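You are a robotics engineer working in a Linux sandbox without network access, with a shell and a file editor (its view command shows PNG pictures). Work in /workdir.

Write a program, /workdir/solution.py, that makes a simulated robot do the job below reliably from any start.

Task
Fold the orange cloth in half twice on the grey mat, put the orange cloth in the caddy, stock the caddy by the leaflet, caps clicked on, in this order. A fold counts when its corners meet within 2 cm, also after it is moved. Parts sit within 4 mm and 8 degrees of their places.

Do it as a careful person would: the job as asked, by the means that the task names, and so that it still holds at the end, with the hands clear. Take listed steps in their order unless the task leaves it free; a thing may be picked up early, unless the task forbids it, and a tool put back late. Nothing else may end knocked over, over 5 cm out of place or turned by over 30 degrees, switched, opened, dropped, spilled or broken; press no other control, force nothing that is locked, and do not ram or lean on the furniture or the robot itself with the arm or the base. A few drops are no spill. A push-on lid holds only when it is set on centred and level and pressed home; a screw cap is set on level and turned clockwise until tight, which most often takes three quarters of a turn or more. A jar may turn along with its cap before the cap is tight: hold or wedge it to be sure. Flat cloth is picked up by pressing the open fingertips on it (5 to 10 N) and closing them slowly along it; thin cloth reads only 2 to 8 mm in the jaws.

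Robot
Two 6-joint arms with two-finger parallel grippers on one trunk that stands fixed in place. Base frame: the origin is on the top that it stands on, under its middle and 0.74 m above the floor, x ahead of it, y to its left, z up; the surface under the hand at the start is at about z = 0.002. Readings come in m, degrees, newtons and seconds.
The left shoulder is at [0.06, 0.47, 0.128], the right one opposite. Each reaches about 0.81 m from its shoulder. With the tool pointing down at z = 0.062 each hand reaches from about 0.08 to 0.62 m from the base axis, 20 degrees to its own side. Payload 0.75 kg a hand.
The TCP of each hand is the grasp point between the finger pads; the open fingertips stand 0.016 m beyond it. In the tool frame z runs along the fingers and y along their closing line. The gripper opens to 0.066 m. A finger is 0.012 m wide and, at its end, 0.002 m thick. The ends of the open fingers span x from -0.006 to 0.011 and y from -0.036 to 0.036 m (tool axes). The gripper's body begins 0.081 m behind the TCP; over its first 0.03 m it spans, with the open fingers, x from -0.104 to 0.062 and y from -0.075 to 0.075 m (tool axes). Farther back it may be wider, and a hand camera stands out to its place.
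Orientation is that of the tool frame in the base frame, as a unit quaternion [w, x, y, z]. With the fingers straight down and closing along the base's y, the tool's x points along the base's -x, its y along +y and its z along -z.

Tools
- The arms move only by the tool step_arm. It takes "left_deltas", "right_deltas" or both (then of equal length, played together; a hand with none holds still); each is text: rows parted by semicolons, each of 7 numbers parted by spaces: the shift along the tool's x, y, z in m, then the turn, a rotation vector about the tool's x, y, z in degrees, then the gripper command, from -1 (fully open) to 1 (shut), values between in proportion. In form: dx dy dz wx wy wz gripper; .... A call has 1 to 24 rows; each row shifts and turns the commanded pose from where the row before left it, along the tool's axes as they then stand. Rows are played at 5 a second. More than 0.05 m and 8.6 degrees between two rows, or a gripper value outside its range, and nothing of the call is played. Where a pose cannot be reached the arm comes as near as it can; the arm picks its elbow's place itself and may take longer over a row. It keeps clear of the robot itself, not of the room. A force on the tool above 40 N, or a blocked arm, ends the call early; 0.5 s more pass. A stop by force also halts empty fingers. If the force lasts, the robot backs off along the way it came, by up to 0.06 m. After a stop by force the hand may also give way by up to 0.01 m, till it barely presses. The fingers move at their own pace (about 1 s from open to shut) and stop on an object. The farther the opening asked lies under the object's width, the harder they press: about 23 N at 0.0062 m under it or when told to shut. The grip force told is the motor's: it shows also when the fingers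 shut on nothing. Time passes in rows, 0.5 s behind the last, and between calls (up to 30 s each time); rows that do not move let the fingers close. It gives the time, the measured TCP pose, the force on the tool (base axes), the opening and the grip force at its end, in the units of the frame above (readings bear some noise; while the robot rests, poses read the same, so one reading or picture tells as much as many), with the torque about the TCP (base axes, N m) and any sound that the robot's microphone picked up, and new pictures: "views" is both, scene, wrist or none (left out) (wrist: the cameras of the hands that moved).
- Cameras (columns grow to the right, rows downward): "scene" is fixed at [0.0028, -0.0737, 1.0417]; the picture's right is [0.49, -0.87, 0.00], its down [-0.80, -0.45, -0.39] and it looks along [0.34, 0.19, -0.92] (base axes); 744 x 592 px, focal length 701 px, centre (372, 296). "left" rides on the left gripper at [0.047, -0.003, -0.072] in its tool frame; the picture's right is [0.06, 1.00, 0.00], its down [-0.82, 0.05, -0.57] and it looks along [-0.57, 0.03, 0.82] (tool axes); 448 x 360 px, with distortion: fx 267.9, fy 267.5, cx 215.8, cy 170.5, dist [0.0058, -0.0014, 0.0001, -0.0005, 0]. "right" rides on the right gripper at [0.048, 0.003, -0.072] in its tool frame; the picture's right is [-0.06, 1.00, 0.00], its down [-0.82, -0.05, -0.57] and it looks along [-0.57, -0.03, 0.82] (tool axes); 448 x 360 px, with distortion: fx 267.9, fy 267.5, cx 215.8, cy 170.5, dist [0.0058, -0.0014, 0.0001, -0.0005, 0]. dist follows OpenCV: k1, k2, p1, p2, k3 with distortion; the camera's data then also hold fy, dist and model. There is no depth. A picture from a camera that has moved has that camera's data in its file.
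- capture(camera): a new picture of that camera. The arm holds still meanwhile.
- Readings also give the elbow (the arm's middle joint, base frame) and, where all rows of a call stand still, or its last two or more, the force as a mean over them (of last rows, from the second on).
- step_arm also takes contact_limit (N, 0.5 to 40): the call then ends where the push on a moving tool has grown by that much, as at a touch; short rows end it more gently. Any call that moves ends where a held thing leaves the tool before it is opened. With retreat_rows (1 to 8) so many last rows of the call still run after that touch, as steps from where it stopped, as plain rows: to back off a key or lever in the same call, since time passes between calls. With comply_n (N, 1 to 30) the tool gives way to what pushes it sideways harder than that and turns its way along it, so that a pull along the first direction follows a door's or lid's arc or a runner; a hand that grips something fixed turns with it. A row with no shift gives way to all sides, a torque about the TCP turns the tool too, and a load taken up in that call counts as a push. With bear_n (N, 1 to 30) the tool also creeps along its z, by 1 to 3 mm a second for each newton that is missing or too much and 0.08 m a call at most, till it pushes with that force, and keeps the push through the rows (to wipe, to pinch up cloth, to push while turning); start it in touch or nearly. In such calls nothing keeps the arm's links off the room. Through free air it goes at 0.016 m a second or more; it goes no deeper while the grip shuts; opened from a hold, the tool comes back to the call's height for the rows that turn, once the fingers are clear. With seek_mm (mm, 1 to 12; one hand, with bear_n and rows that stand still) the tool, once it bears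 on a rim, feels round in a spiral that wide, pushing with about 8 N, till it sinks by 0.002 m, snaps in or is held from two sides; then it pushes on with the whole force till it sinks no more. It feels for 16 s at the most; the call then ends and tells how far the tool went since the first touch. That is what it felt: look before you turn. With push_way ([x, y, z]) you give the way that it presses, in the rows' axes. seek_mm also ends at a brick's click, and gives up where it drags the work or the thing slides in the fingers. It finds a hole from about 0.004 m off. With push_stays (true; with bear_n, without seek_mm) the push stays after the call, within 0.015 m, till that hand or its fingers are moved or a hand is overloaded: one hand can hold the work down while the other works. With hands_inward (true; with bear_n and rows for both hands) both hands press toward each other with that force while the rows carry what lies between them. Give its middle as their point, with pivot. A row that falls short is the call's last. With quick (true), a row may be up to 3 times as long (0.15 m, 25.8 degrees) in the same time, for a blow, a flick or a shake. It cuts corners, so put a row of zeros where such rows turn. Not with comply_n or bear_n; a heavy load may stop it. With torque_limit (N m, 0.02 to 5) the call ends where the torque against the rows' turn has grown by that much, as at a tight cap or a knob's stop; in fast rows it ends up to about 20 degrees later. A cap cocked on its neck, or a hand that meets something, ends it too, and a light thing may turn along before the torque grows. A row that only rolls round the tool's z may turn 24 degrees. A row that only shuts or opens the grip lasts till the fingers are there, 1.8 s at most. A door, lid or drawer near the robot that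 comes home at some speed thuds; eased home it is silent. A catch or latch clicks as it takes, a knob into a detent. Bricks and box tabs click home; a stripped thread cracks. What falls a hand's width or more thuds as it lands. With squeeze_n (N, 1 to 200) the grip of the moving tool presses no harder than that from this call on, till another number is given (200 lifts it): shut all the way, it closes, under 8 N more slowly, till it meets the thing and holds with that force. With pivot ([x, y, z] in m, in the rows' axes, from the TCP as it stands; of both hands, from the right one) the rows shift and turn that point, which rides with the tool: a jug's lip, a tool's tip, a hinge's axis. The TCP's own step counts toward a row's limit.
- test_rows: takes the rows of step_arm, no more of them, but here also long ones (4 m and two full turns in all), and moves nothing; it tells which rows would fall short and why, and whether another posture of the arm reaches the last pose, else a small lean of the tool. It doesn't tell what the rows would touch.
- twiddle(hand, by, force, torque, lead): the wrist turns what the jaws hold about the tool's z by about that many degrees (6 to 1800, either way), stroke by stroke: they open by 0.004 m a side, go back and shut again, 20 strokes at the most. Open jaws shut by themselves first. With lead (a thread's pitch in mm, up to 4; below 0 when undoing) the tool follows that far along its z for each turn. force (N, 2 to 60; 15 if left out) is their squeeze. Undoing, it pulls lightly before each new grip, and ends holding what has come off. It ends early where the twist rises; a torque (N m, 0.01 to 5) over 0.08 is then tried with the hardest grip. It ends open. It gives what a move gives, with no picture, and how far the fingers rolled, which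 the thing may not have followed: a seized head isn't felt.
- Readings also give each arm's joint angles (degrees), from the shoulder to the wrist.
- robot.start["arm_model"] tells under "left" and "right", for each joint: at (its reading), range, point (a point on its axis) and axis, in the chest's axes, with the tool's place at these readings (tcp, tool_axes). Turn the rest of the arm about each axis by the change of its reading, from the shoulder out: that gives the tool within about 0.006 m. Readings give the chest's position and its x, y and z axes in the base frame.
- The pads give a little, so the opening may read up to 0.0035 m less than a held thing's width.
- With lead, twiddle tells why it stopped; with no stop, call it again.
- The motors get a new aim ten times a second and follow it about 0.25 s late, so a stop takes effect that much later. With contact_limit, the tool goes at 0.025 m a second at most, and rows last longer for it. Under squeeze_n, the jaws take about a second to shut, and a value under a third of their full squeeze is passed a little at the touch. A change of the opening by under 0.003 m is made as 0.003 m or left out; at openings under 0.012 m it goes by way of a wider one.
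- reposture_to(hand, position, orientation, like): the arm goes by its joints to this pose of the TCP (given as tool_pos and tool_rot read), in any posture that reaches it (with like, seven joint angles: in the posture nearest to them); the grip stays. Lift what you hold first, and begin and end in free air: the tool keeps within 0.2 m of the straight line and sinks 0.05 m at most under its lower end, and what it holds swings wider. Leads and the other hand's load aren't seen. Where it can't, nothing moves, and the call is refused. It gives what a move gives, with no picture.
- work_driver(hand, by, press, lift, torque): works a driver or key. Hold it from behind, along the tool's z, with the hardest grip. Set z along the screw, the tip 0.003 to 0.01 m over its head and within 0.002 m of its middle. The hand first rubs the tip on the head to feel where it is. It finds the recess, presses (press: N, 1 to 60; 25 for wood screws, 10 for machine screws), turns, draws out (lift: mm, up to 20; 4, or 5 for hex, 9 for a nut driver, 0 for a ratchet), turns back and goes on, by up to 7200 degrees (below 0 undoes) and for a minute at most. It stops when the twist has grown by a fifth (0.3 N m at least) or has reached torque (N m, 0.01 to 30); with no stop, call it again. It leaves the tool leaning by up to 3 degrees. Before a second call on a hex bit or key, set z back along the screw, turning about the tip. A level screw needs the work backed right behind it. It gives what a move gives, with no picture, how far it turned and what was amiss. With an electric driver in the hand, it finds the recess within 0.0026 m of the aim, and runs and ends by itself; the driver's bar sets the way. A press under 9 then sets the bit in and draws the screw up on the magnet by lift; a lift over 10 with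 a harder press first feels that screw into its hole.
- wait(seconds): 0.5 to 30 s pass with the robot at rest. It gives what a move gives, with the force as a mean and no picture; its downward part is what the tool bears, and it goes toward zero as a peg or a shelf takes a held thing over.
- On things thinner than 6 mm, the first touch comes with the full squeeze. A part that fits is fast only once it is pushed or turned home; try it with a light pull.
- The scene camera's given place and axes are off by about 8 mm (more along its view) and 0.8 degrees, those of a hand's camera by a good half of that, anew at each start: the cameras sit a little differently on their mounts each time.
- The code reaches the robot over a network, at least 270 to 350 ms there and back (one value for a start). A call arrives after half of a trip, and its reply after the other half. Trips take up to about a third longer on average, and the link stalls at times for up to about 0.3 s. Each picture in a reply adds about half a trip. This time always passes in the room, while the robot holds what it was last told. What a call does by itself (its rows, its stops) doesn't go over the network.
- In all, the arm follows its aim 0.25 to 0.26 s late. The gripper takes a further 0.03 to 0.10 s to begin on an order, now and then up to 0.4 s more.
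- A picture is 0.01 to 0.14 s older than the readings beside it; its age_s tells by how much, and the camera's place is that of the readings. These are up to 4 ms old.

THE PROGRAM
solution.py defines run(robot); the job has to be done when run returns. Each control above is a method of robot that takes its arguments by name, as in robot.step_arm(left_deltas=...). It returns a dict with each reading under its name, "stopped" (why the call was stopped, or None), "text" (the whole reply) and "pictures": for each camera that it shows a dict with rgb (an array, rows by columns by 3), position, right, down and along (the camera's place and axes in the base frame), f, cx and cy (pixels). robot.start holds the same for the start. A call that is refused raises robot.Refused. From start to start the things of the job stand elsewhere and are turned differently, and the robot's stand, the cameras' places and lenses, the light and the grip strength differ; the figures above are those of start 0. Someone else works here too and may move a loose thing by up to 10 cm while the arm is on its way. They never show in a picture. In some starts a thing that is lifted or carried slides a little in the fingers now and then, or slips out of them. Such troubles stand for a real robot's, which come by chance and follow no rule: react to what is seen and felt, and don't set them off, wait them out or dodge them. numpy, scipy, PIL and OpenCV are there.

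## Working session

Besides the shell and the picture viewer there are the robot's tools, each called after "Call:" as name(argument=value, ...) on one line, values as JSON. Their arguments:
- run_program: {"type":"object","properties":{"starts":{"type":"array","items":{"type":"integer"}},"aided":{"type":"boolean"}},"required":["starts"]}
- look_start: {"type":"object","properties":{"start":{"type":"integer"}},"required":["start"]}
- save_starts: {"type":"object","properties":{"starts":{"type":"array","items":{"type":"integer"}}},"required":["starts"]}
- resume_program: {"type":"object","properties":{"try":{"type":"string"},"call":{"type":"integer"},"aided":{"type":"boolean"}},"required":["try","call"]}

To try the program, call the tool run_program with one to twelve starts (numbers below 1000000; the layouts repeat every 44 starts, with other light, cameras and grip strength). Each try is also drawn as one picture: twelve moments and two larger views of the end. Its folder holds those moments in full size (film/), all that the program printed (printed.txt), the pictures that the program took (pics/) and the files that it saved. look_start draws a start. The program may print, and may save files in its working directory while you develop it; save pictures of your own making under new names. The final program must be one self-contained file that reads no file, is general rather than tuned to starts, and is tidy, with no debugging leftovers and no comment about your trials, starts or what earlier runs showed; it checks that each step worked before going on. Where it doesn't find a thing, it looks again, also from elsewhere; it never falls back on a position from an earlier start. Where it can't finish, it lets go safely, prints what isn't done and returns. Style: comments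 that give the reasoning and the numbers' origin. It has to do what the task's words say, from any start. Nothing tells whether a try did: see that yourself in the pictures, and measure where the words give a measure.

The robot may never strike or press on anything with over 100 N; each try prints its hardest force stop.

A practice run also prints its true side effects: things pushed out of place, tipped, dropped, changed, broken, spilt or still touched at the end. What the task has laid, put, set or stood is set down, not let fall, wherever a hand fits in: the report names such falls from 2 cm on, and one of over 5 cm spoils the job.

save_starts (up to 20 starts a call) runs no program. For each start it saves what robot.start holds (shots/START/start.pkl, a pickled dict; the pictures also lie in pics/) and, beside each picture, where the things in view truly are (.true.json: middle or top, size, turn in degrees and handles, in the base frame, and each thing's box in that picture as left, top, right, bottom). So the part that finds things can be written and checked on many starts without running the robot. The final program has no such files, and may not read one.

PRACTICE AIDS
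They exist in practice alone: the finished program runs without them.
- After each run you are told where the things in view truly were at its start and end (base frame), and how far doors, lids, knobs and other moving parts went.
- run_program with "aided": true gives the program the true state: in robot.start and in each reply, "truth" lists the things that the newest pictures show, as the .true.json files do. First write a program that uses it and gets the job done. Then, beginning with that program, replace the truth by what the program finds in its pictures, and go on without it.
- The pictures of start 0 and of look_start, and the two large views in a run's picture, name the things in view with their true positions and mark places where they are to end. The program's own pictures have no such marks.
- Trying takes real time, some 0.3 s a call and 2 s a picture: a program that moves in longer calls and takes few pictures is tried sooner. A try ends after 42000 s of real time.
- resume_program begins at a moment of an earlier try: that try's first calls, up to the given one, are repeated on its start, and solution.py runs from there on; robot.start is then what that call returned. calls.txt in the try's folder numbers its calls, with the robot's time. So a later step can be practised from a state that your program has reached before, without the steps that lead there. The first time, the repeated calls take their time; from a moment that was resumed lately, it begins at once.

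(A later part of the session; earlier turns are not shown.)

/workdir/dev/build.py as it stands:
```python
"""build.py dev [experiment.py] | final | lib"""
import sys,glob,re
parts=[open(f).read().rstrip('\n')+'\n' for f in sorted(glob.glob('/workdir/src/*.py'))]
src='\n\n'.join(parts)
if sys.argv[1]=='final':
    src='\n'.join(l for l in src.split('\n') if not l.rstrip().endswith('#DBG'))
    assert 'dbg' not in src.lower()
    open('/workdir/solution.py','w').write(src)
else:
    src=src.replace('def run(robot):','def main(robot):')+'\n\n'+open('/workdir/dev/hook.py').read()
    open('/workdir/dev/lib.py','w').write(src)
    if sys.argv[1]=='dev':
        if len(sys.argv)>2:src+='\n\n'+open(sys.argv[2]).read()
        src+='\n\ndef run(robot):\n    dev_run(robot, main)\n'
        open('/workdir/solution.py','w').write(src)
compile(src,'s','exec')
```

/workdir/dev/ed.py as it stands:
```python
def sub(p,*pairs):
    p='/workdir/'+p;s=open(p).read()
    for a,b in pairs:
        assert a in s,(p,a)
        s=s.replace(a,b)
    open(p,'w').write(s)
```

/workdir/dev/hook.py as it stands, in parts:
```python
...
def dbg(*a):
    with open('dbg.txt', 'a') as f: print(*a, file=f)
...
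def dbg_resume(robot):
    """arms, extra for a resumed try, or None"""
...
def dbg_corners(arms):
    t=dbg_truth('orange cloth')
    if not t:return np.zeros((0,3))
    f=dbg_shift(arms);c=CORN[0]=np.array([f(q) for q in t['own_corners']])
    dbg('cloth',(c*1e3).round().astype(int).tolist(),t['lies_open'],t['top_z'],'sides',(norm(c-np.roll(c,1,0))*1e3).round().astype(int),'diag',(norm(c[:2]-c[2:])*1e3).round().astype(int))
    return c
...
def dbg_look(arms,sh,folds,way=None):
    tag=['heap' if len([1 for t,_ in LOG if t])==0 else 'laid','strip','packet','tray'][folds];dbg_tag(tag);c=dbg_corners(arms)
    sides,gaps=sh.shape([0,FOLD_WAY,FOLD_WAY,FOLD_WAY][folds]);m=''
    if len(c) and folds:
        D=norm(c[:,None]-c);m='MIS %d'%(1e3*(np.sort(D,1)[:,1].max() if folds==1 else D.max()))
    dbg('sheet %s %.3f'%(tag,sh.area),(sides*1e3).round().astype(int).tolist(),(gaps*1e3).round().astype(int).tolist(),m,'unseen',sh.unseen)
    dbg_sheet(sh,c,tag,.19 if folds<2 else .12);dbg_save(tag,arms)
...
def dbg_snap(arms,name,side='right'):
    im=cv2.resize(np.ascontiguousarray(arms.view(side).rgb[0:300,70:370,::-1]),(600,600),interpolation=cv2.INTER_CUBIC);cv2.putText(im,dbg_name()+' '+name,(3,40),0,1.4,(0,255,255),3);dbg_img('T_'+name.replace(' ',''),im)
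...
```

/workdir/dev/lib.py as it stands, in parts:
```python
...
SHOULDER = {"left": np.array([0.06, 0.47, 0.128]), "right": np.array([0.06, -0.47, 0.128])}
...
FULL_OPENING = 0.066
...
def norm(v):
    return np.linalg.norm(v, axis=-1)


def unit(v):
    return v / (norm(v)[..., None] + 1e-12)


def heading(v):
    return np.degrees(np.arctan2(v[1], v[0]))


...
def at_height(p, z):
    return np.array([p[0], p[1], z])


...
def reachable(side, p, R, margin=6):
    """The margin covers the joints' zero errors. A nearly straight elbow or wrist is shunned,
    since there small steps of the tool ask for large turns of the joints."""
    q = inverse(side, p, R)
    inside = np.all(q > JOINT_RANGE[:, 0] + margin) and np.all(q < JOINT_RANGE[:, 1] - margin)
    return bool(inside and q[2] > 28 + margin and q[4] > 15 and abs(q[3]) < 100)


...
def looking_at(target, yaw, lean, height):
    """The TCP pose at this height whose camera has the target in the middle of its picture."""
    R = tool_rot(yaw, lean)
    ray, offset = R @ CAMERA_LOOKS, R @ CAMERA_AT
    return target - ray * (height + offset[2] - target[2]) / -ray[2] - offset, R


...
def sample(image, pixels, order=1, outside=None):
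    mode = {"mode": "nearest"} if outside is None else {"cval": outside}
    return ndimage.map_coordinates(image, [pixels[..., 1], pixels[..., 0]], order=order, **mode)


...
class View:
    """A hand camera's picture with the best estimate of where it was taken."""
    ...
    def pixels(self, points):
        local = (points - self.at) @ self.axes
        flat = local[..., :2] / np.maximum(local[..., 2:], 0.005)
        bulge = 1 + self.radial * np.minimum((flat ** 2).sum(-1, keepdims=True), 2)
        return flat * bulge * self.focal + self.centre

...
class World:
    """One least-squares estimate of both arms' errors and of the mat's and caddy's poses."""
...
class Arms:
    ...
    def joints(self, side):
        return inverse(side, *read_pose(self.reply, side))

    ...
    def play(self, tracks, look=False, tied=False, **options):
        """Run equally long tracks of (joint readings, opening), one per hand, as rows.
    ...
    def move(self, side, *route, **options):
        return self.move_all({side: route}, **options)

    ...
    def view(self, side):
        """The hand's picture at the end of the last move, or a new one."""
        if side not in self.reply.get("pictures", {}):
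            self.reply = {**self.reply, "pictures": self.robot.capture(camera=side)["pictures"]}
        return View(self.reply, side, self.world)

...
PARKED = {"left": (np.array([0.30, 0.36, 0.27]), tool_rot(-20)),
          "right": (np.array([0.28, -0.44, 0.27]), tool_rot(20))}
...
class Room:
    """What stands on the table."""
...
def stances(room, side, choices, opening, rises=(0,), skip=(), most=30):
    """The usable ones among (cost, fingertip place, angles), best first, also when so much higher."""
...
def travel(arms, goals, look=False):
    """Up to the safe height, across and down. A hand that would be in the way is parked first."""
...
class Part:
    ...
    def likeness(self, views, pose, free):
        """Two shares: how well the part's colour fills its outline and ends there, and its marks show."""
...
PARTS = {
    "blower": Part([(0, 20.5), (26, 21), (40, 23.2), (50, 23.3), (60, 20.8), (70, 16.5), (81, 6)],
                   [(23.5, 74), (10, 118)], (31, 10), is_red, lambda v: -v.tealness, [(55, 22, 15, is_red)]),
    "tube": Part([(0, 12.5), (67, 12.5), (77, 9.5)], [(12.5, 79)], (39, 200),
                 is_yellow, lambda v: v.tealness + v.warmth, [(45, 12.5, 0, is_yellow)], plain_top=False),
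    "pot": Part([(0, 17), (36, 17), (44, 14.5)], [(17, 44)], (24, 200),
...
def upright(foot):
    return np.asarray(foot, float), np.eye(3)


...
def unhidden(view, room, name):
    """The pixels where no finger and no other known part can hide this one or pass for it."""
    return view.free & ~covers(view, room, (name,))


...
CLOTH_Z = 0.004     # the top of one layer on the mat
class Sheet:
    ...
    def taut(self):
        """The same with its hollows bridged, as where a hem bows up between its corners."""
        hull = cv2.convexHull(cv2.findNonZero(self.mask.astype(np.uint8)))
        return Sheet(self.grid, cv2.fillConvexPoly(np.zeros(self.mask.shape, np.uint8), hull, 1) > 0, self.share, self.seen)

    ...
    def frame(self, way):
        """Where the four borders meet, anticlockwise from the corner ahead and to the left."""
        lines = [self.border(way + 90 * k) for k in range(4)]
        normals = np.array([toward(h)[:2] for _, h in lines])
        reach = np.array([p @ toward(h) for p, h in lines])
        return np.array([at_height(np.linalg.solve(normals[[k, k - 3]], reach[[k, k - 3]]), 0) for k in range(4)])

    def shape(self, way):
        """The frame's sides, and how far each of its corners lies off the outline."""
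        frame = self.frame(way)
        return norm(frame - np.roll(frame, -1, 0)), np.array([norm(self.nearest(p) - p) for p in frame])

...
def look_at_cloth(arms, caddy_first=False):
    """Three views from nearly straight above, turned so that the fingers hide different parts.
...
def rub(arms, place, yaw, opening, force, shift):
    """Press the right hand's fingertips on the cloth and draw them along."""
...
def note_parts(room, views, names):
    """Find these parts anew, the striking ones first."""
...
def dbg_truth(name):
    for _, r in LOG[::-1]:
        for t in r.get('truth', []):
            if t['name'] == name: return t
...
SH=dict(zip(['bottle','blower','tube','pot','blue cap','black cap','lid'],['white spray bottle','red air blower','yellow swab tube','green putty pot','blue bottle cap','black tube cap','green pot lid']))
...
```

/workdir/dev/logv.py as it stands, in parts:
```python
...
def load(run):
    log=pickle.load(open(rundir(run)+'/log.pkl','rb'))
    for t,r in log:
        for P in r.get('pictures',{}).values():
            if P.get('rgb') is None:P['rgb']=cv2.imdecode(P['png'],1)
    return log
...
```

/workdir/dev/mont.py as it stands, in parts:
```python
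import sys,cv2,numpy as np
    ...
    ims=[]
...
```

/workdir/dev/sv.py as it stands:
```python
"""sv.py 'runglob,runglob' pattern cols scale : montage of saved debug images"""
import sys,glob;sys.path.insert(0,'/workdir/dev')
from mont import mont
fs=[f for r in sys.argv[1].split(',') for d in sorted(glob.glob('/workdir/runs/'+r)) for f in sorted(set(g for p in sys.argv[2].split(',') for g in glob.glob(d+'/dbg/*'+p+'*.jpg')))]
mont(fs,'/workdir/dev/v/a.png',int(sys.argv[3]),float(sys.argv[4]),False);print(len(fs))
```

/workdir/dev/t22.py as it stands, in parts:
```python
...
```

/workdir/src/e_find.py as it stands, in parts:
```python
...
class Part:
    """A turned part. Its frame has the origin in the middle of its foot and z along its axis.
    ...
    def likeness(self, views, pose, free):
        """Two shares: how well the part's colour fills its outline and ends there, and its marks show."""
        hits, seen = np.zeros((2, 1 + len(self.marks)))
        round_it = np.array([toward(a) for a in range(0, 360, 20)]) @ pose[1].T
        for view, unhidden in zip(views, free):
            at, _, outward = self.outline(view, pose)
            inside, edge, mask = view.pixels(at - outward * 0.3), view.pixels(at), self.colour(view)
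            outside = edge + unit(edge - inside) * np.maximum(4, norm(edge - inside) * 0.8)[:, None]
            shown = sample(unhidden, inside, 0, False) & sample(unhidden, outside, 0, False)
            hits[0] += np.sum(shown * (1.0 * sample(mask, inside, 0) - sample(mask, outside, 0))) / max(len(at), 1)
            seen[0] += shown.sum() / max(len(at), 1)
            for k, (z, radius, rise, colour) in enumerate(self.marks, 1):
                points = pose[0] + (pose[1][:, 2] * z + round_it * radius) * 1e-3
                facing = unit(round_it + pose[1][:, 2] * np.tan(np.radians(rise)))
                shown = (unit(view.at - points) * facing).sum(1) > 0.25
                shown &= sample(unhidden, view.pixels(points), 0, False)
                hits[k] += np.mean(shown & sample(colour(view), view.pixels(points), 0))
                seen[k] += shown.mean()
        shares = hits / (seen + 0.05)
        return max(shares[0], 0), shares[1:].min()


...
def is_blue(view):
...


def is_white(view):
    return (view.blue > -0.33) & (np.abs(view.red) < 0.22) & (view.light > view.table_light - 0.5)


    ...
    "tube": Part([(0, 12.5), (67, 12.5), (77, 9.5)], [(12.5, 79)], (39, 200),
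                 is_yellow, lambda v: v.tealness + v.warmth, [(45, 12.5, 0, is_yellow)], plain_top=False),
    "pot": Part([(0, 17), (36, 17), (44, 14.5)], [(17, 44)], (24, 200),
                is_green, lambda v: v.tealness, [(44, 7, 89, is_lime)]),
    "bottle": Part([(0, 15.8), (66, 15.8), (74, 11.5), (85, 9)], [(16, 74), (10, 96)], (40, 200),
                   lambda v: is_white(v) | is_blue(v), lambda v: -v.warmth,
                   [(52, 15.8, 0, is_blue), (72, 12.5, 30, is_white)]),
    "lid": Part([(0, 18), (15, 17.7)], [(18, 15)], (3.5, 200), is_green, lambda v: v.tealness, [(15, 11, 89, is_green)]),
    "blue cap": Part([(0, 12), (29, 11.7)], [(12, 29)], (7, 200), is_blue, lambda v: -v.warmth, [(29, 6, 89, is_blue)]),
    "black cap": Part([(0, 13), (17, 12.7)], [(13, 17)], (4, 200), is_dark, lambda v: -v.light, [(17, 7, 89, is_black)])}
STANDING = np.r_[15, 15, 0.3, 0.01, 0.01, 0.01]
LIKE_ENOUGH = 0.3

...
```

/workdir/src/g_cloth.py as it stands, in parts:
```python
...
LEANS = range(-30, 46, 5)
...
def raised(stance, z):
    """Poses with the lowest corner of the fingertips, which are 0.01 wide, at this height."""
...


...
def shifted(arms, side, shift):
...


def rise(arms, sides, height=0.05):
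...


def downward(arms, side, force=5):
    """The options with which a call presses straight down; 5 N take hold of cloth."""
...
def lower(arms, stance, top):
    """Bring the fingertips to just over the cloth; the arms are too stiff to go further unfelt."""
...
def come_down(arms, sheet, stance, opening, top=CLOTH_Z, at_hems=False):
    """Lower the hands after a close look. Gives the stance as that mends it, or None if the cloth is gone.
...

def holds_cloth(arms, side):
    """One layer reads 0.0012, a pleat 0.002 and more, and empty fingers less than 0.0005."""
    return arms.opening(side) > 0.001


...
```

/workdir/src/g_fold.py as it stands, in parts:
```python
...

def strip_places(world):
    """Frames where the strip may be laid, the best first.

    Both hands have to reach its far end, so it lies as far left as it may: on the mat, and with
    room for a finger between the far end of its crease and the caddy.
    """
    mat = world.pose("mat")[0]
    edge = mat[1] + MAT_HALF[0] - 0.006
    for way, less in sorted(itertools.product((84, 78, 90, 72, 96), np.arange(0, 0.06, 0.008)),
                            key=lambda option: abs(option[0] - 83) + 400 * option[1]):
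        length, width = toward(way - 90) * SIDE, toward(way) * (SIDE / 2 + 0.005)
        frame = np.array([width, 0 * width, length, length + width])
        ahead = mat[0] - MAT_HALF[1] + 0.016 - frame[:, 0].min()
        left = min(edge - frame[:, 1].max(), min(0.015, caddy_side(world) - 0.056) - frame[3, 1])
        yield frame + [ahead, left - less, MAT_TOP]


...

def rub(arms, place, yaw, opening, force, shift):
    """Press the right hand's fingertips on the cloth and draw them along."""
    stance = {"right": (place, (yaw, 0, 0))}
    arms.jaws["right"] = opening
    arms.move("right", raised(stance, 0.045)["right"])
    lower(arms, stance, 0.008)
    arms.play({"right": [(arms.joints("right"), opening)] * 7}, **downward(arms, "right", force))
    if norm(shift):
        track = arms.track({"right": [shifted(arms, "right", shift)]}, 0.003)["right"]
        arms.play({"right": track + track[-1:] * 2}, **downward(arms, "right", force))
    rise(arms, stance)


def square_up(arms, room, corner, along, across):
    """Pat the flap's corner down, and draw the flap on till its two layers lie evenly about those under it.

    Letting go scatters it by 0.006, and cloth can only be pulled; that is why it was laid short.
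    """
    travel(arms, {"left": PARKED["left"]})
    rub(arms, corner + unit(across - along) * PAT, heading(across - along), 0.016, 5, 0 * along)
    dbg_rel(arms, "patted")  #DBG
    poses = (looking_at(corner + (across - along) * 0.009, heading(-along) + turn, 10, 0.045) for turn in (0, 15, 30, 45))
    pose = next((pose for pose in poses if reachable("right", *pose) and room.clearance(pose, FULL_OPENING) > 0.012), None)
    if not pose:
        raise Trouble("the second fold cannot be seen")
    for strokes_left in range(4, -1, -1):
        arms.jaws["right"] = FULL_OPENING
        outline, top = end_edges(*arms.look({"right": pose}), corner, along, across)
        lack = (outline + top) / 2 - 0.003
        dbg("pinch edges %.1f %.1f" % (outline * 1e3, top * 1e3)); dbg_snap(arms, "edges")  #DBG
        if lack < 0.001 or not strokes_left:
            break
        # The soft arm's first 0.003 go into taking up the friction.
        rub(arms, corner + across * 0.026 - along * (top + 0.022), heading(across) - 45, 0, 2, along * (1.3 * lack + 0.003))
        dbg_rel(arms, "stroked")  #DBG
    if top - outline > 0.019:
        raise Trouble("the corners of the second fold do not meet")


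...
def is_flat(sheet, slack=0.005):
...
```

View /workdir/dev/v/a.png

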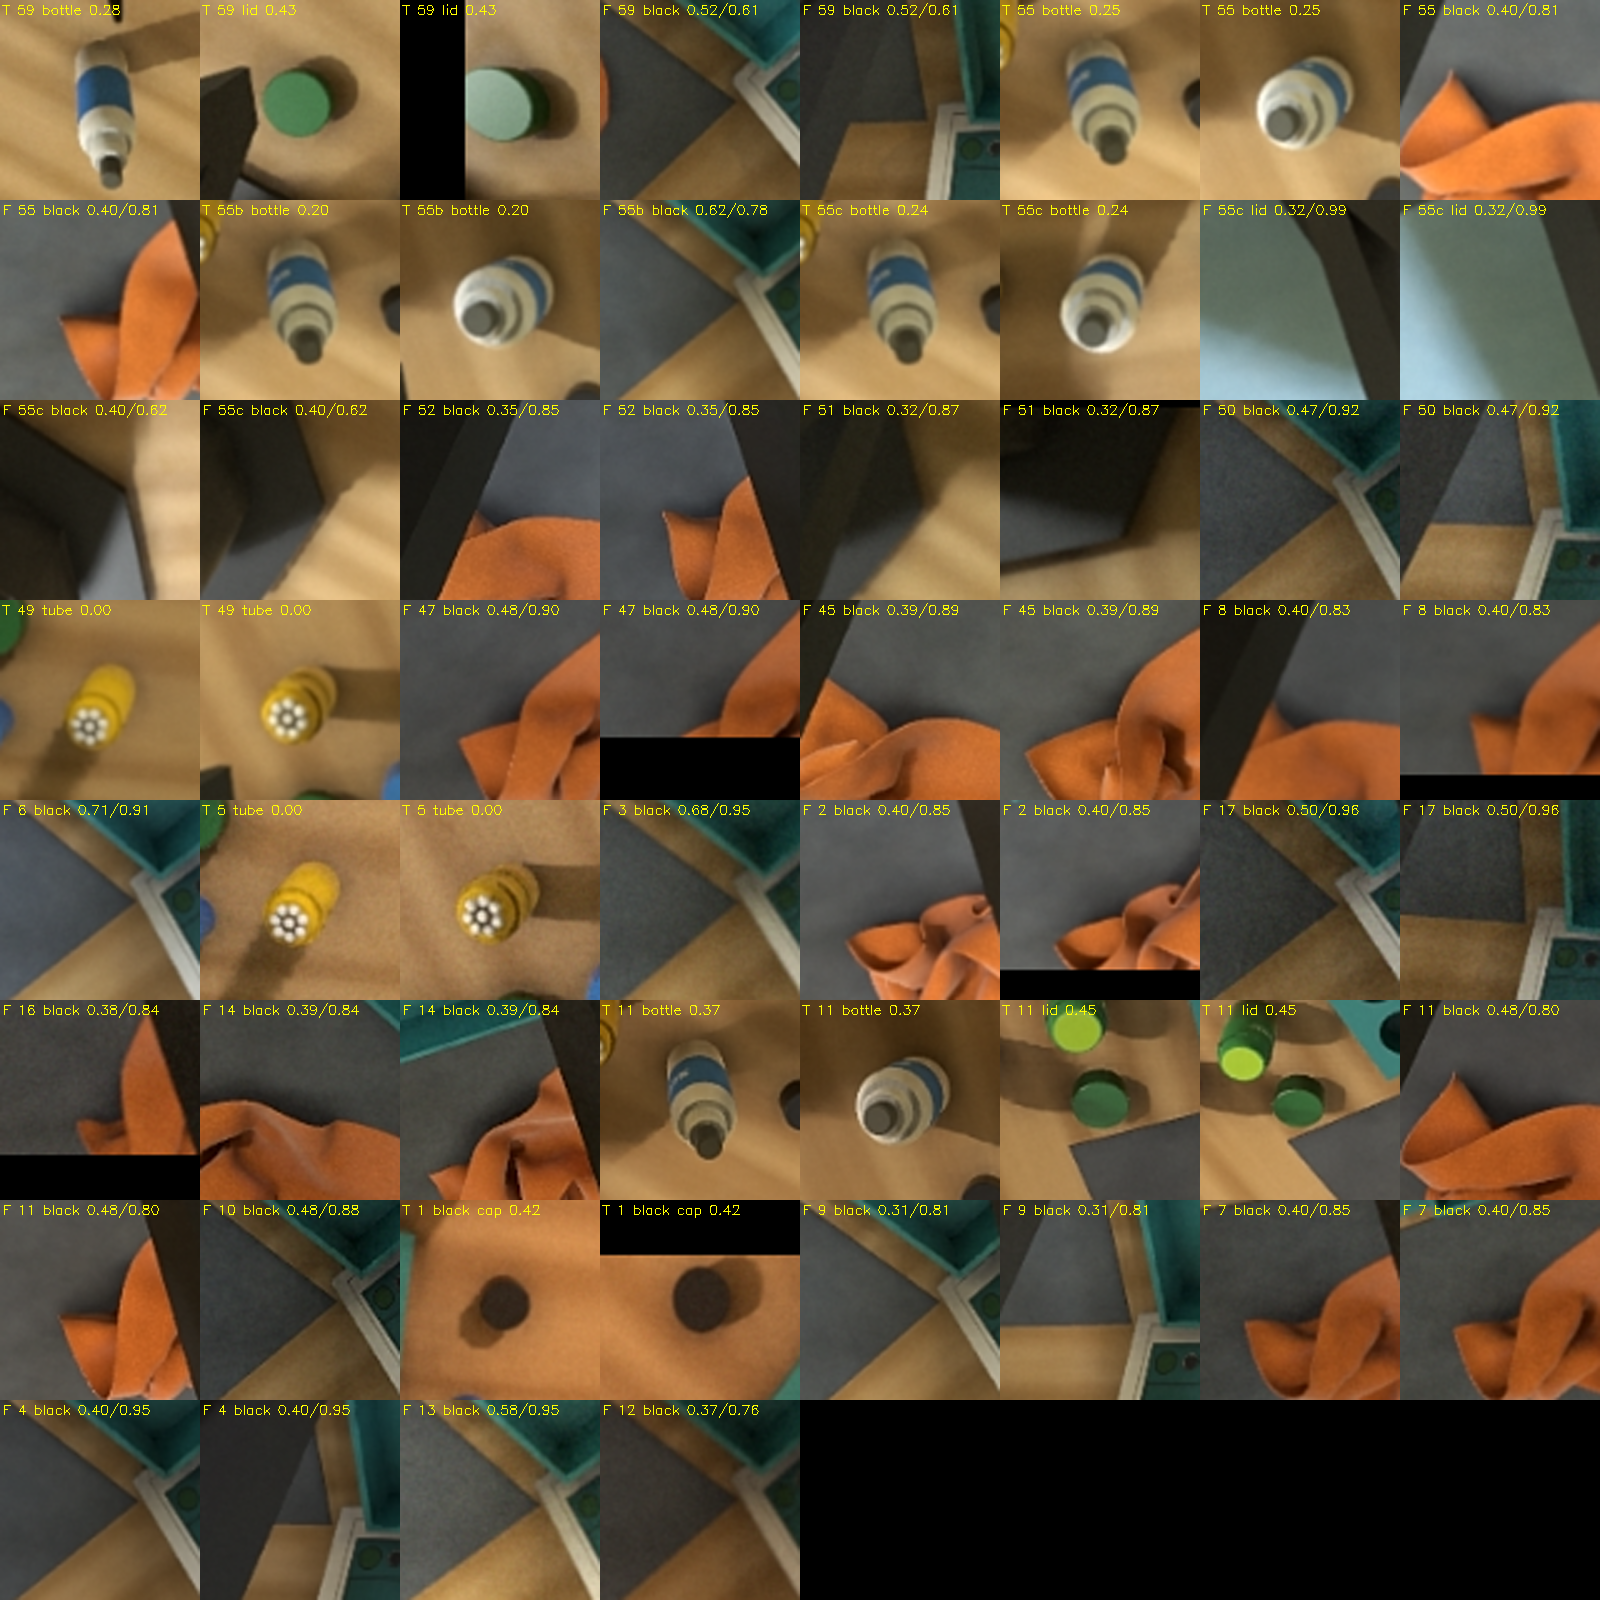

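```bash
cd /workdir && python - <<'E'
import sys;sys.path.insert(0,'dev')
from ed import sub
sub('src/e_find.py',('''                shown = (unit(view.at - points) * facing).sum(1) > 0.25
                shown &= sample(unhidden, view.pixels(points), 0, False)
                hits[k] += np.mean(shown & sample(colour(view), view.pixels(points), 0))
''','''                # What is seen at a grazing angle blurs with its neighbours, and counts for less.
                shown = np.clip(3 * (unit(view.at - points) * facing).sum(1) - 0.6, 0, 1)
                shown *= sample(unhidden, view.pixels(points), 0, False)
                hits[k] += np.mean(shown * sample(colour(view), view.pixels(points), 0))
'''),('''    return (view.blue > -0.33) & (np.abs(view.red) < 0.22) & (view.light > view.table_light - 0.5)''',
'''    return (view.blue - view.red > -0.56) & (np.abs(view.red) < 0.2) & (view.light > view.table_light - 0.7)'''),
('''def is_white(view):''','''def is_bluish(view):
    return (view.blue - view.red > 0.1) & (view.blue > -0.15)


def is_white(view):'''),
('''lambda v: is_white(v) | is_blue(v), lambda v: -v.warmth,
                   [(52, 15.8, 0, is_blue), (72, 12.5, 30, is_white)]),''','''lambda v: is_white(v) | is_bluish(v), lambda v: -v.warmth,
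                   [(48, 15.8, 0, is_blue), (72, 12.5, 30, is_white)]),'''),
('[(45, 12.5, 0, is_yellow)]','[(55, 11, 30, is_yellow)]'))
E
python dev/build.py lib; python dev/t22.py | cut -c1-230; sed -i 's/(48, 15.8, 0, is_blue)/(44, 15.8, 0, is_blue)/' src/e_find.py;python dev/build.py lib; python dev/t22.py | grep bottle; grep -h 'laid with' runs/128*/dbg.txt runs/137*/dbg.txt | awk '{gsub(/[\[\],]/,""); if ($3<0.001 || ($4<0.001 && $4>=0 && NF>8)) n++; t++} END {print n, t}'; grep -c 'laid with \[0.000\|laid with \[[0-9.]*, 0.000\|laid with \[0.0[],]\|laid with \[[0-9.]*, 0.0\]' runs/128*/dbg.txt runs/137*/dbg.txt | grep -v ':0'
```

```text
blower low [('128_start17', 0.77), ('025_start12', 0.8), ('137_start49', 0.81), ('137_start59', 0.81), ('031_start13', 0.84)] med 0.89 false [0.   0.   0.03]
tube low [('128_start5', 0.65), ('137_start49', 0.67), ('137_start45', 0.71), ('128_start1', 0.71), ('106_start9', 0.75)] med 0.86 false [0. 0. 0.]
pot low [('137_start59', 0.91), ('137_start47', 0.91), ('128_start16', 0.91), ('128_start3', 0.91), ('128_start5', 0.95)] med 0.97 false [0.03 0.03 0.06]
bottle low [('128_start6', 0.29), ('137_start55b', 0.38), ('025_start12', 0.4), ('128_start11', 0.44), ('128_start3', 0.46)] med 0.62 false [0.29 0.31 0.32]
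lid low [('137_start59', 0.43), ('128_start11', 0.45), ('137_start45', 0.66), ('128_start1', 0.76), ('128_start8', 0.91)] med 0.96 false [0.22 0.26 0.32]
blue cap low [('128_start5', 0.76), ('137_start49', 0.78), ('137_start47', 0.78), ('128_start17', 0.78), ('031_start13', 0.79)] med 0.85 false [0.   0.01 0.03]
black cap low [('128_start1', 0.42), ('137_start44', 0.53), ('128_start0', 0.53), ('137_start59', 0.61), ('137_start55c', 0.62)] med 0.85 false [0.62 0.68 0.71]
bottle low [('025_start12', 0.11), ('128_start6', 0.15), ('137_start46', 0.26), ('128_start2', 0.26), ('128_start8', 0.4)] med 0.54 false [0.3  0.34 0.34]
2 97
runs/137_start58/dbg.txt:2
```

```bash
cd /workdir && cat > dev/t24.py <<'E'
import sys,glob,pickle;sys.path.insert(0,'/workdir/dev')
from replay import *
S=pickle.load(open('/workdir/dev/partset.pkl','rb'));part=PARTS['bottle'];R=[];O=[]
Z=range(16,68,4)
for r,w,reps,tr in S:
    W=World();vars(W).update(w);room=Room(W);views=[View(rep,'left',W) for rep in reps];L=[]
    lib.dbg_like=lambda n,f,p,l,k:L.append((n,p,l));lib.dbg=lambda *a:0
    note_parts(room,views,list(PARTS)[:4])
    p=max([(l,*p) for m,p,l in L if m=='bottle' and norm((p-tr['bottle'])[:2])<.02])[1:];free=[unhidden(v,room,'bottle') for v in views];keep=part.marks;row=[]
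    O.append(part.likeness(views,upright(p),free)[0])
    for col in (is_blue,is_bluish):
        for z in Z:part.marks=[(z,15.8,0,col)];row.append(part.likeness(views,upright(p),free)[1])
    part.marks=[keep[1]];row.append(part.likeness(views,upright(p),free)[1])
    part.marks=keep;R.append(row)
R=np.array(R);n=len(Z)
print(list(Z));print('blue min',R[:,:n].min(0).round(2));print('blue med',np.median(R[:,:n],0).round(2));print('ish min',R[:,n:-1].min(0).round(2));print('ish med',np.median(R[:,n:-1],0).round(2));print('white',np.sort(R[:,-1])[:5].round(2),'outline',np.sort(O)[:8].round(2),np.median(O))
E
python dev/t24.py
```

```text
[16, 20, 24, 28, 32, 36, 40, 44, 48, 52, 56, 60, 64]
blue min [0.   0.   0.   0.   0.   0.11 0.09 0.11 0.3  0.39 0.   0.   0.  ]
blue med [0.   0.   0.   0.08 0.69 0.72 0.65 0.61 0.77 0.81 0.53 0.   0.  ]
ish min [0.   0.   0.   0.   0.13 0.44 0.4  0.33 0.48 0.48 0.41 0.   0.  ]
ish med [0.   0.   0.01 0.34 0.83 0.84 0.82 0.81 0.86 0.86 0.73 0.03 0.  ]
white [0.89 0.94 0.95 0.96 0.96] outline [0.69 0.79 0.8  0.81 0.82 0.84 0.85 0.85] 0.9220921424584844
```

```bash
cd /workdir && python - <<'E'
import sys;sys.path.insert(0,'dev')
from ed import sub
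cap='''    "blue cap": Part([(0, 12), (29, 11.7)], [(12, 29)], (7, 200), is_blue, lambda v: -v.warmth, [(29, 6, 89, is_blue)]),
'''
sub('src/e_find.py',('(44, 15.8, 0, is_blue)','(51, 15.8, 0, is_blue)'),(cap,''),('    "bottle": Part(',cap+'    "bottle": Part('),('LIKE_ENOUGH = 0.3','LIKE_ENOUGH = 0.25'))
E
python dev/build.py lib; python dev/t22.py | grep 'bottle\|blue' | cut -c1-230
```

```text
blue cap low [('128_start5', 0.76), ('137_start49', 0.78), ('137_start47', 0.78), ('128_start17', 0.78), ('031_start13', 0.79)] med 0.85 false [0.26 0.26 0.26]
bottle low [('137_start55b', 0.41), ('128_start3', 0.47), ('137_start47', 0.47), ('103_start7', 0.48), ('137_start51', 0.5)] med 0.72 false [0. 0. 0.]
```

```bash
cd /workdir && cat dev/x38.py; grep -n 'def dbg_snap' -A8 dev/hook.py; cat > dev/x39.py <<'E'
def ear_of(sheet):
    t=sheet.taut();frame=t.frame(0);gaps=t.shape(0)[1];k=gaps.argmax();out=unit(frame[k]-frame.mean(0));return frame[k],out,gaps[k]
def show(arms,corner,out,tag):
    dbg_corners(arms)
    for turn in (0,70):
        for lean in (25,10,0):
            pose=looking_at(corner-out*.015,heading(-out)+turn,lean,.04)
            if reachable('right',*pose):
                arms.jaws['right']=FULL_OPENING;travel(arms,{'right':pose},look=True);dbg_snap(arms,tag);break
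def main(robot):
    arms,extra=dbg_resume(robot);room=Room(arms.world)
    sheet=look_at_cloth(arms);dbg_look(arms,sheet,0)
    corner,out,gap=ear_of(sheet);dbg('ear',corner,out,gap)
    show(arms,corner,out,'ear')
    for k,f in enumerate((5,8)):
        rub(arms,corner-out*(gap+.004),heading(out),0,f,-out*.025);show(arms,corner,out,'rub%d'%k)
    sheet=look_at_cloth(arms);dbg_look(arms,sheet,0)
E
python dev/build.py dev dev/x39.py
```

```text
def main(robot):
    globals().update(variant(VARS));MORE[0]=1
    arms,e=dbg_resume(robot);room=Room(arms.world);S=pickle.load(open(sorted(__import__('glob').glob('/workdir/runs/128_start%s/state_packet*'%dbg_name().split('_')[1]))[0],'rb'))
    sh=look_at_cloth(arms);dbg_corners(arms);room.feet={n:at_height(dbg_truth(t)['centre'],0) for n,t in SH.items() if dbg_truth(t)}
    try:fold_second(arms,room,sh)
    except Trouble as e:dbg('Trouble',e)
    sh=look_at_cloth(arms);dbg_look(arms,sh,2)
VARS=[dict(LA=(30,25,22,20,20)),dict(LA=(15,8,0,-4,-5))]
133:def dbg_snap(arms,name,side='right'):
134-    im=cv2.resize(np.ascontiguousarray(arms.view(side).rgb[0:300,70:370,::-1]),(600,600),interpolation=cv2.INTER_CUBIC);cv2.putText(im,dbg_name()+' '+name,(3,40),0,1.4,(0,255,255),3);dbg_img('T_'+name.replace(' ',''),im)
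135-REL={}
136-def dbg_rel(arms,tag,inward=None):
137-    """corners as upper 1, lower 1, lower 2, upper 2: outward, along, up"""
138-    if 'truth' not in LOG[0][1]:return
139-    arms.robot.capture(camera='scene');c=np.array(dbg_truth('orange cloth')['own_corners'])
140-    if inward is not None:REL['u']=-toward(inward)
141-    u=REL['u'];v=np.cross(UP,u)
```

Call:
resume_program(try="137_start48", call=198, aided=true)

```text
start 48: the program ran to its end; ended at 729 s after 33 calls; force stops 0; side effects: none; picture: runs/138_start48/film.png
truly, at the start (base frame, m): orange cloth middle [0.421, -0.167, 0.018], its own corners [[0.313, -0.2, 0.003], [0.39, -0.211, 0.003], [0.505, -0.234, 0.003], [0.436, -0.023, 0.004]], 40% lying open; caddy top [0.446, 0.2, 0.004], turned -90.0 degrees; white spray bottle middle [0.431, 0.341, 0.048], turned -5.0 degrees; red air blower middle [0.281, 0.462, 0.059], turned -89.0 degrees; yellow swab tube middle [0.182, 0.332, 0.039], turned 141.0 degrees; green putty pot middle [0.23, 0.213, 0.022], turned 122.0 degrees; blue bottle cap middle [0.486, 0.443, 0.015], turned 138.0 degrees; black tube cap middle [0.367, 0.422, 0.009], turned -102.0 degrees; green pot lid middle [0.192, 0.132, 0.008], turned 8.0 degrees; teal cleaning caddy middle [0.415, 0.2, 0.017], turned -90.0 degrees; leaflet middle [0.644, 0.285, 0.133], turned -90.0 degrees
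truly, at the end (base frame, m): orange cloth middle [0.354, -0.134, 0.004], its own corners [[0.217, 0.005, 0.004], [0.23, -0.264, 0.003], [0.493, -0.274, 0.003], [0.492, 0.003, 0.003]], 100% lying open; grey mat top [0.375, -0.145, 0.002], turned -90.0 degrees; caddy top [0.446, 0.2, 0.004], turned -90.0 degrees; white spray bottle middle [0.431, 0.341, 0.048], turned -5.0 degrees; red air blower middle [0.281, 0.462, 0.059], turned -89.0 degrees; yellow swab tube middle [0.182, 0.332, 0.039], turned 141.0 degrees; green putty pot middle [0.23, 0.213, 0.022], turned 122.0 degrees; blue bottle cap middle [0.486, 0.443, 0.015], turned 138.0 degrees; black tube cap middle [0.367, 0.422, 0.009], turned -102.0 degrees; green pot lid middle [0.192, 0.132, 0.008], turned 8.0 degrees; teal cleaning caddy middle [0.415, 0.2, 0.017], turned -90.0 degrees; leaflet middle [0.644, 0.285, 0.133], turned -90.0 degrees; yellow data lead middle [0.33, -0.453, 0.002]; red data lead middle [0.233, -0.453, 0.002]; blue data lead middle [0.427, -0.453, 0.002]
```

```bash
cd /workdir; grep -v '^ *[0-9]' runs/138_start48/dbg.txt | cut -c1-170; python dev/sv.py 138_start48 T_,S_ 4 .6
```

```text
resumed /workdir/runs/137_start48/state_laid_198.pkl 0.0005000000000001115
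## laid
cloth [[229, 6, 4], [254, -249, 5], [508, -271, 3], [505, 6, 3]] 1.0 0.008 sides [276 256 254 277] diag [392 358]
sheet laid 1.019 [279, 279, 279, 282] [2, 2, 15, 2]  unseen 0
saved laid 201 646.8
ear [ 0.2279 -0.2764  0.    ] [-0.6975 -0.7166  0.    ] 0.018496401250729693
cloth [[229, 6, 4], [254, -249, 5], [508, -271, 3], [505, 6, 3]] 1.0 0.008 sides [276 256 254 277] diag [392 358]
cloth [[229, 6, 4], [249, -252, 4], [508, -271, 3], [504, 6, 3]] 1.0 0.014 sides [275 259 259 277] diag [392 363]
cloth [[229, 6, 4], [245, -263, 3], [508, -271, 3], [504, 6, 3]] 1.0 0.018 sides [275 269 263 277] diag [392 374]
## laid
cloth [[229, 6, 4], [245, -263, 3], [508, -271, 3], [504, 6, 3]] 1.0 0.018 sides [275 269 263 277] diag [392 374]
sheet laid 1.013 [280, 278, 279, 283] [2, 1, 15, 2]  unseen 0
saved laid 231 728.8
8
```

View /workdir/dev/v/a.png

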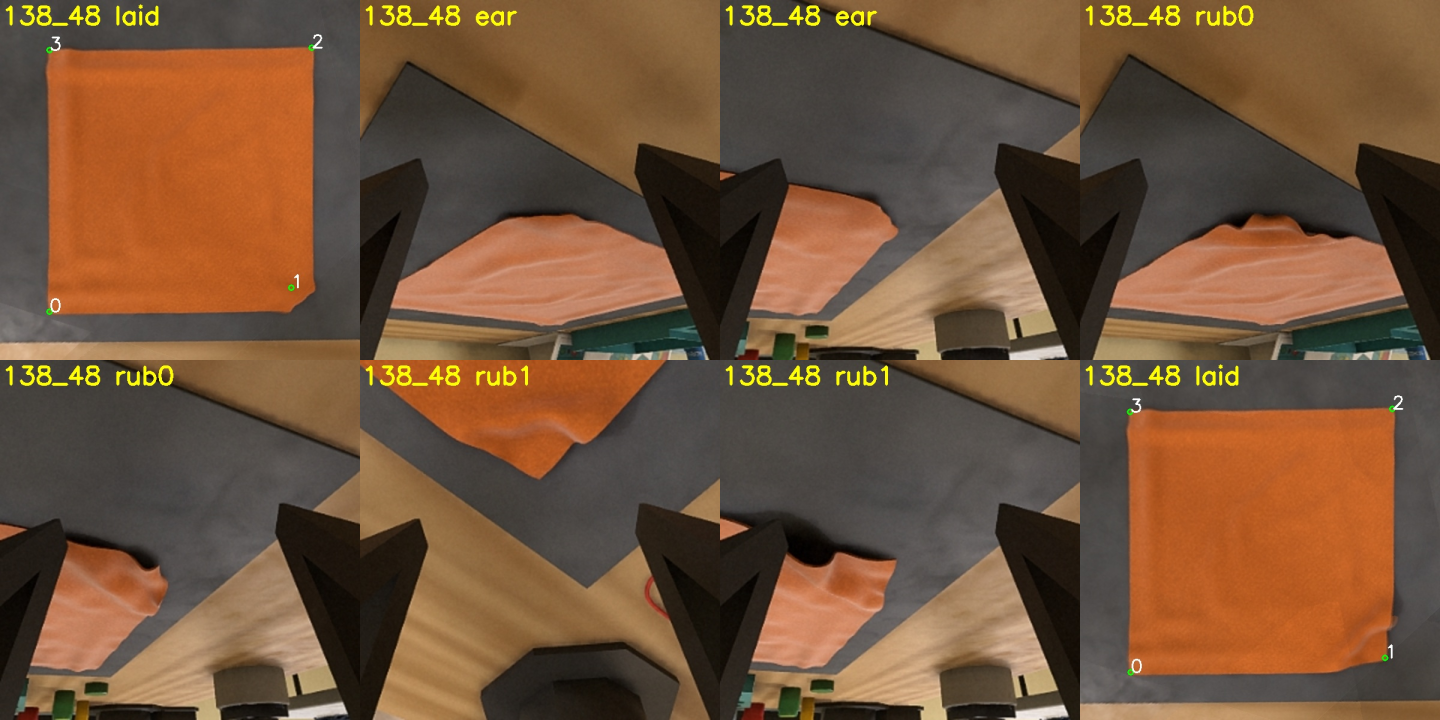

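```bash
cd /workdir && python - <<'E'
import glob,re,ast,numpy as np
for d in sorted(glob.glob('runs/12[2-8]_*')+glob.glob('runs/137_*')+glob.glob('runs/11[0-9]_*')):
    if d.endswith('137_start58') or d.endswith('137_start48'):continue
    try:L=open(d+'/dbg.txt').read().split('\n')
    except:continue
    c=None;out=[];n=0
    for l in L:
        if l.startswith('cloth [['):c=np.array(ast.literal_eval(l[6:l.index(']]')+2]))
        if l.startswith('saved laid') and out and out[-1][-1]==':':out[-1]+=l.split()[2]
        m=re.match(r'sheet laid ([\d.]+) (\[.*?\]) (\[.*?\])',l)
        if m and c is not None and float(m[1])>.985:
            s,g=eval(m[2]),eval(m[3])
            if max(g)>=9 and min(s)>268:
                dg=[np.linalg.norm((c[k]-c[(k+1)%4])[:2])+np.linalg.norm((c[k]-c[k-1])[:2]) for k in range(4)];k=np.argmin(dg)
                out.append('g%d in%d z%d:'%(max(g),(556-dg[k])/1.41,c[k,2]))
    if out:print(d[5:],' '.join(out))
E
```

```text
128_start0 g9 in39 z30:458 g23 in34 z30:468 g12 in40 z18:479 g17 in40 z9:510 g18 in39 z9:522 g10 in39 z13:534
128_start10 g14 in24 z5:60 g11 in19 z7:70
128_start11 g10 in23 z24:63
128_start14 g24 in29 z3:49 g11 in17 z7:62
128_start17 g10 in11 z9:60
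128_start2 g12 in19 z3:61 g13 in18 z3:71 g10 in16 z3:81
137_start46 g9 in8 z4:61
137_start50 g25 in37 z11:226 g12 in27 z5:236 g9 in21 z17:247 g10 in20 z19:258 g9 in23 z18:269
137_start51 g12 in30 z3:87 g11 in17 z3:99
137_start55 g9 in16 z7:71
```

```bash
cd /workdir && python - <<'E'
import sys;sys.path.insert(0,'dev')
from ed import sub
sub('src/g_fold.py',('''def rub(arms, place, yaw, opening, force, shift):
    """Press the right hand's fingertips on the cloth and draw them along."""
    stance = {"right": (place, (yaw, 0, 0))}
    arms.jaws["right"] = opening
    arms.move("right", raised(stance, 0.045)["right"])
    lower(arms, stance, 0.008)
    arms.play({"right": [(arms.joints("right"), opening)] * 7}, **downward(arms, "right", force))
    if norm(shift):
        track = arms.track({"right": [shifted(arms, "right", shift)]}, 0.003)["right"]
        arms.play({"right": track + track[-1:] * 2}, **downward(arms, "right", force))
    rise(arms, stance)


''',''),
('''    rub(arms, corner + unit(across - along) * PAT, heading(across - along), 0.016, 5, 0 * along)
''','''    rub(arms, "right", (corner + unit(across - along) * PAT, (heading(across - along), 0, 0)), 0.016, 5)
'''),
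('''        rub(arms, corner + across * 0.026 - along * (top + 0.022), heading(across) - 45, 0, 2, along * (1.3 * lack + 0.003))
''','''        place = corner + across * 0.026 - along * (top + 0.022), (heading(across) - 45, 0, 0)
        rub(arms, "right", place, 0, 2, along * (1.3 * lack + 0.003))
'''),
('''def strip_places(world):''','''def turn_out(arms, room, sheet, tucked):
    """Turn out the corner that is most cut off. Says whether it is in reach.

    One that is curled up is brushed over and pressed flat. One that is tucked under sticks to the
    mat, and rolls out when the cloth on it is rubbed inward; a pull then takes the wave out.
    """
    frame, gaps = sheet.taut().frame(0), sheet.taut().shape(0)[1]
    corner, gap = frame[gaps.argmax()], gaps.max()
    out = unit(corner - frame.mean(0))
    choices = [(0, at_height(corner - out * 0.02, CLOTH_Z), (heading(out) + turn, lean, 0)) for turn in (90, -90) for lean in LEANS]
    options = [(cost, side, angles) for side in SHOULDER for cost, _, angles in stances(room, side, choices, 0.014, (0, 0.05), most=3)]
    if not options:
        return False
    _, side, angles = min(options)
    dbg("## out", "tucked" if tucked else "curled", side, round(gap * 1e3))  #DBG
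    travel(arms, {other: PARKED[other] for other in SHOULDER if other != side})
    if not come_down(arms, sheet, {side: (corner - out * (gap + 0.04), angles)}, 0.014):
        return True
    if tucked:
        for inset, force, way in ((0.004, 8, -1), (0.004, 8, -1), (0.016, 4, 1)):
            rub(arms, side, (corner - out * (gap + inset), angles), 0, force, out * way * (gap + 0.008))
    else:
        arms.move(side, raised({side: (corner - out * 0.018, angles)}, 0.007)[side], step=0.006)
        bear_down(arms, side, 5)
    return True


def strip_places(world):'''))
sub('src/g_cloth.py',('''def holds_cloth(arms, side):''','''def bear_down(arms, side, force, shift=None):
    """Press the lowered fingertips on the cloth, draw them along if there is a shift, and lift them off."""
    arms.play({side: [(arms.joints(side), arms.jaws[side])] * 7}, **downward(arms, side, force))
    if shift is not None:
        track = arms.track({side: [shifted(arms, side, shift)]}, 0.003)[side]
        arms.play({side: track + track[-1:] * 2}, **downward(arms, side, force))
    rise(arms, [side])


def rub(arms, side, place, opening, force, shift=None):
    arms.jaws[side] = opening
    arms.move(side, raised({side: place}, 0.045)[side])
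    lower(arms, {side: place}, 0.008)
    bear_down(arms, side, force, shift)


def holds_cloth(arms, side):'''))
E
cat > dev/x40.py <<'E'
def main(robot):
    arms,extra=dbg_resume(robot);room=Room(arms.world)
    sheet=look_at_cloth(arms);dbg_look(arms,sheet,0);room.feet={n:at_height(dbg_truth(t)['centre'],0) for n,t in SH.items() if dbg_truth(t)}
    for k in range(4):
        if is_flat(sheet,-.001):break
        turn_out(arms,room,sheet,k%2==1 if k<2 else True);sheet=look_at_cloth(arms);dbg_look(arms,sheet,0)
E
python dev/build.py dev dev/x40.py
```

```text
(no output)
```

Call:
resume_program(try="128_start11", call=63, aided=true)

```text
start 11: the program ran to its end; ended at 464 s after 106 calls; force stops 0; side effects: none; picture: runs/139_start11/film.png
truly, at the start (base frame, m): orange cloth middle [0.409, -0.131, 0.02], its own corners [[0.308, -0.095, 0.003], [0.364, -0.154, 0.003], [0.497, -0.215, 0.004], [0.466, -0.018, 0.004]], 35% lying open; grey mat top [0.375, -0.145, 0.002], turned -90.0 degrees; caddy top [0.446, 0.2, 0.004], turned -90.0 degrees; white spray bottle middle [0.214, 0.332, 0.048], turned -147.0 degrees; red air blower middle [0.145, 0.156, 0.059], turned -89.0 degrees; yellow swab tube middle [0.223, 0.4, 0.039], turned -37.0 degrees; green putty pot middle [0.228, 0.173, 0.022], turned 97.0 degrees; blue bottle cap middle [0.42, 0.369, 0.015], turned -100.0 degrees; black tube cap middle [0.226, 0.266, 0.009], turned -104.0 degrees; green pot lid middle [0.218, 0.099, 0.008], turned 111.0 degrees; teal cleaning caddy middle [0.415, 0.2, 0.017], turned -90.0 degrees; leaflet middle [0.644, 0.285, 0.133], turned -90.0 degrees
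truly, at the end (base frame, m): orange cloth middle [0.336, -0.113, 0.005], its own corners [[0.213, -0.242, 0.024], [0.478, -0.242, 0.005], [0.466, 0.033, 0.007], [0.247, -0.037, 0.018]], 92% lying open; grey mat top [0.375, -0.145, 0.002], turned -90.0 degrees; caddy top [0.446, 0.2, 0.004], turned -90.0 degrees; white spray bottle middle [0.214, 0.332, 0.048], turned -147.0 degrees; red air blower middle [0.145, 0.156, 0.059], turned -89.0 degrees; yellow swab tube middle [0.223, 0.4, 0.039], turned -37.0 degrees; green putty pot middle [0.228, 0.173, 0.022], turned 97.0 degrees; blue bottle cap middle [0.42, 0.369, 0.015], turned -100.0 degrees; black tube cap middle [0.226, 0.266, 0.009], turned -104.0 degrees; green pot lid middle [0.218, 0.099, 0.008], turned 111.0 degrees; teal cleaning caddy middle [0.415, 0.2, 0.017], turned -90.0 degrees; leaflet middle [0.644, 0.285, 0.133], turned -90.0 degrees; yellow data lead middle [0.33, -0.453, 0.002]; red data lead middle [0.233, -0.453, 0.002]; blue data lead middle [0.427, -0.453, 0.002]
```

Call:
resume_program(try="137_start48", call=90, aided=true)

```text
start 48: the program ran to its end; ended at 551 s after 109 calls; force stops 0; side effects: none; picture: runs/140_start48/film.png
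truly, at the start (base frame, m): orange cloth middle [0.421, -0.167, 0.018], its own corners [[0.313, -0.2, 0.003], [0.39, -0.211, 0.003], [0.505, -0.234, 0.003], [0.436, -0.023, 0.004]], 40% lying open; caddy top [0.446, 0.2, 0.004], turned -90.0 degrees; white spray bottle middle [0.431, 0.341, 0.048], turned -5.0 degrees; red air blower middle [0.281, 0.462, 0.059], turned -89.0 degrees; yellow swab tube middle [0.182, 0.332, 0.039], turned 141.0 degrees; green putty pot middle [0.23, 0.213, 0.022], turned 122.0 degrees; blue bottle cap middle [0.486, 0.443, 0.015], turned 138.0 degrees; black tube cap middle [0.367, 0.422, 0.009], turned -102.0 degrees; green pot lid middle [0.192, 0.132, 0.008], turned 8.0 degrees; teal cleaning caddy middle [0.415, 0.2, 0.017], turned -90.0 degrees; leaflet middle [0.644, 0.285, 0.133], turned -90.0 degrees
truly, at the end (base frame, m): orange cloth middle [0.379, -0.186, 0.007], its own corners [[0.232, -0.275, 0.003], [0.436, -0.282, 0.009], [0.536, -0.077, 0.005], [0.263, -0.04, 0.003]], 82% lying open; grey mat top [0.375, -0.145, 0.002], turned -90.0 degrees; caddy top [0.446, 0.2, 0.004], turned -90.0 degrees; white spray bottle middle [0.431, 0.341, 0.048], turned -5.0 degrees; red air blower middle [0.281, 0.462, 0.059], turned -89.0 degrees; yellow swab tube middle [0.182, 0.332, 0.039], turned 141.0 degrees; green putty pot middle [0.23, 0.213, 0.022], turned 122.0 degrees; blue bottle cap middle [0.486, 0.443, 0.015], turned 138.0 degrees; black tube cap middle [0.367, 0.422, 0.009], turned -102.0 degrees; green pot lid middle [0.192, 0.132, 0.008], turned 8.0 degrees; teal cleaning caddy middle [0.415, 0.2, 0.017], turned -90.0 degrees; leaflet middle [0.644, 0.285, 0.133], turned -90.0 degrees; yellow data lead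 middle [0.33, -0.453, 0.002]; red data lead middle [0.233, -0.453, 0.002]; blue data lead middle [0.427, -0.453, 0.002]
```

Call:
resume_program(try="137_start50", call=269, aided=true)

```text
start 50: the program ran to its end; ended at 846 s after 15 calls; force stops 0; side effects: none; picture: runs/141_start50/film.png
truly, at the start (base frame, m): orange cloth middle [0.42, -0.181, 0.022], its own corners [[0.317, -0.161, 0.005], [0.371, -0.217, 0.003], [0.516, -0.263, 0.003], [0.473, -0.078, 0.012]], 29% lying open; grey mat top [0.375, -0.145, 0.002], turned -90.0 degrees; caddy top [0.446, 0.2, 0.004], turned -90.0 degrees; white spray bottle middle [0.336, 0.458, 0.048], turned -20.0 degrees; red air blower middle [0.099, 0.003, 0.059], turned 16.0 degrees; yellow swab tube middle [0.244, 0.17, 0.039], turned -6.0 degrees; green putty pot middle [0.26, 0.397, 0.022], turned -80.0 degrees; blue bottle cap middle [0.395, 0.348, 0.015], turned -147.0 degrees; black tube cap middle [0.32, 0.375, 0.009], turned 156.0 degrees; green pot lid middle [0.157, 0.254, 0.008], turned 107.0 degrees; blue data lead middle [0.427, -0.453, 0.002]; blue data plug middle [0.403, -0.545, 0.004], turned 90.0 degrees; yellow data lead middle [0.33, -0.453, 0.002]; yellow data plug middle [0.354, -0.545, 0.004], turned 90.0 degrees; blue data plug middle [0.451, -0.545, 0.004], turned 90.0 degrees; teal cleaning caddy middle [0.415, 0.2, 0.017], turned -90.0 degrees
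truly, at the end (base frame, m): orange cloth middle [0.351, -0.118, 0.004], its own corners [[0.223, 0.032, 0.006], [0.5, 0.007, 0.007], [0.466, -0.256, 0.003], [0.205, -0.238, 0.017]], 100% lying open; grey mat top [0.375, -0.145, 0.002], turned -90.0 degrees; caddy top [0.446, 0.2, 0.004], turned -90.0 degrees; white spray bottle middle [0.336, 0.458, 0.048], turned -20.0 degrees; red air blower middle [0.099, 0.003, 0.059], turned 16.0 degrees; yellow swab tube middle [0.244, 0.17, 0.039], turned -6.0 degrees; green putty pot middle [0.26, 0.397, 0.022], turned -80.0 degrees; blue bottle cap middle [0.395, 0.348, 0.015], turned -147.0 degrees; black tube cap middle [0.32, 0.375, 0.009], turned 156.0 degrees; green pot lid middle [0.157, 0.254, 0.008], turned 107.0 degrees; teal cleaning caddy middle [0.415, 0.2, 0.017], turned -90.0 degrees; leaflet middle [0.644, 0.285, 0.133], turned -90.0 degrees; red data lead middle [0.233, -0.453, 0.002]; blue data lead middle [0.427, -0.453, 0.002]
```

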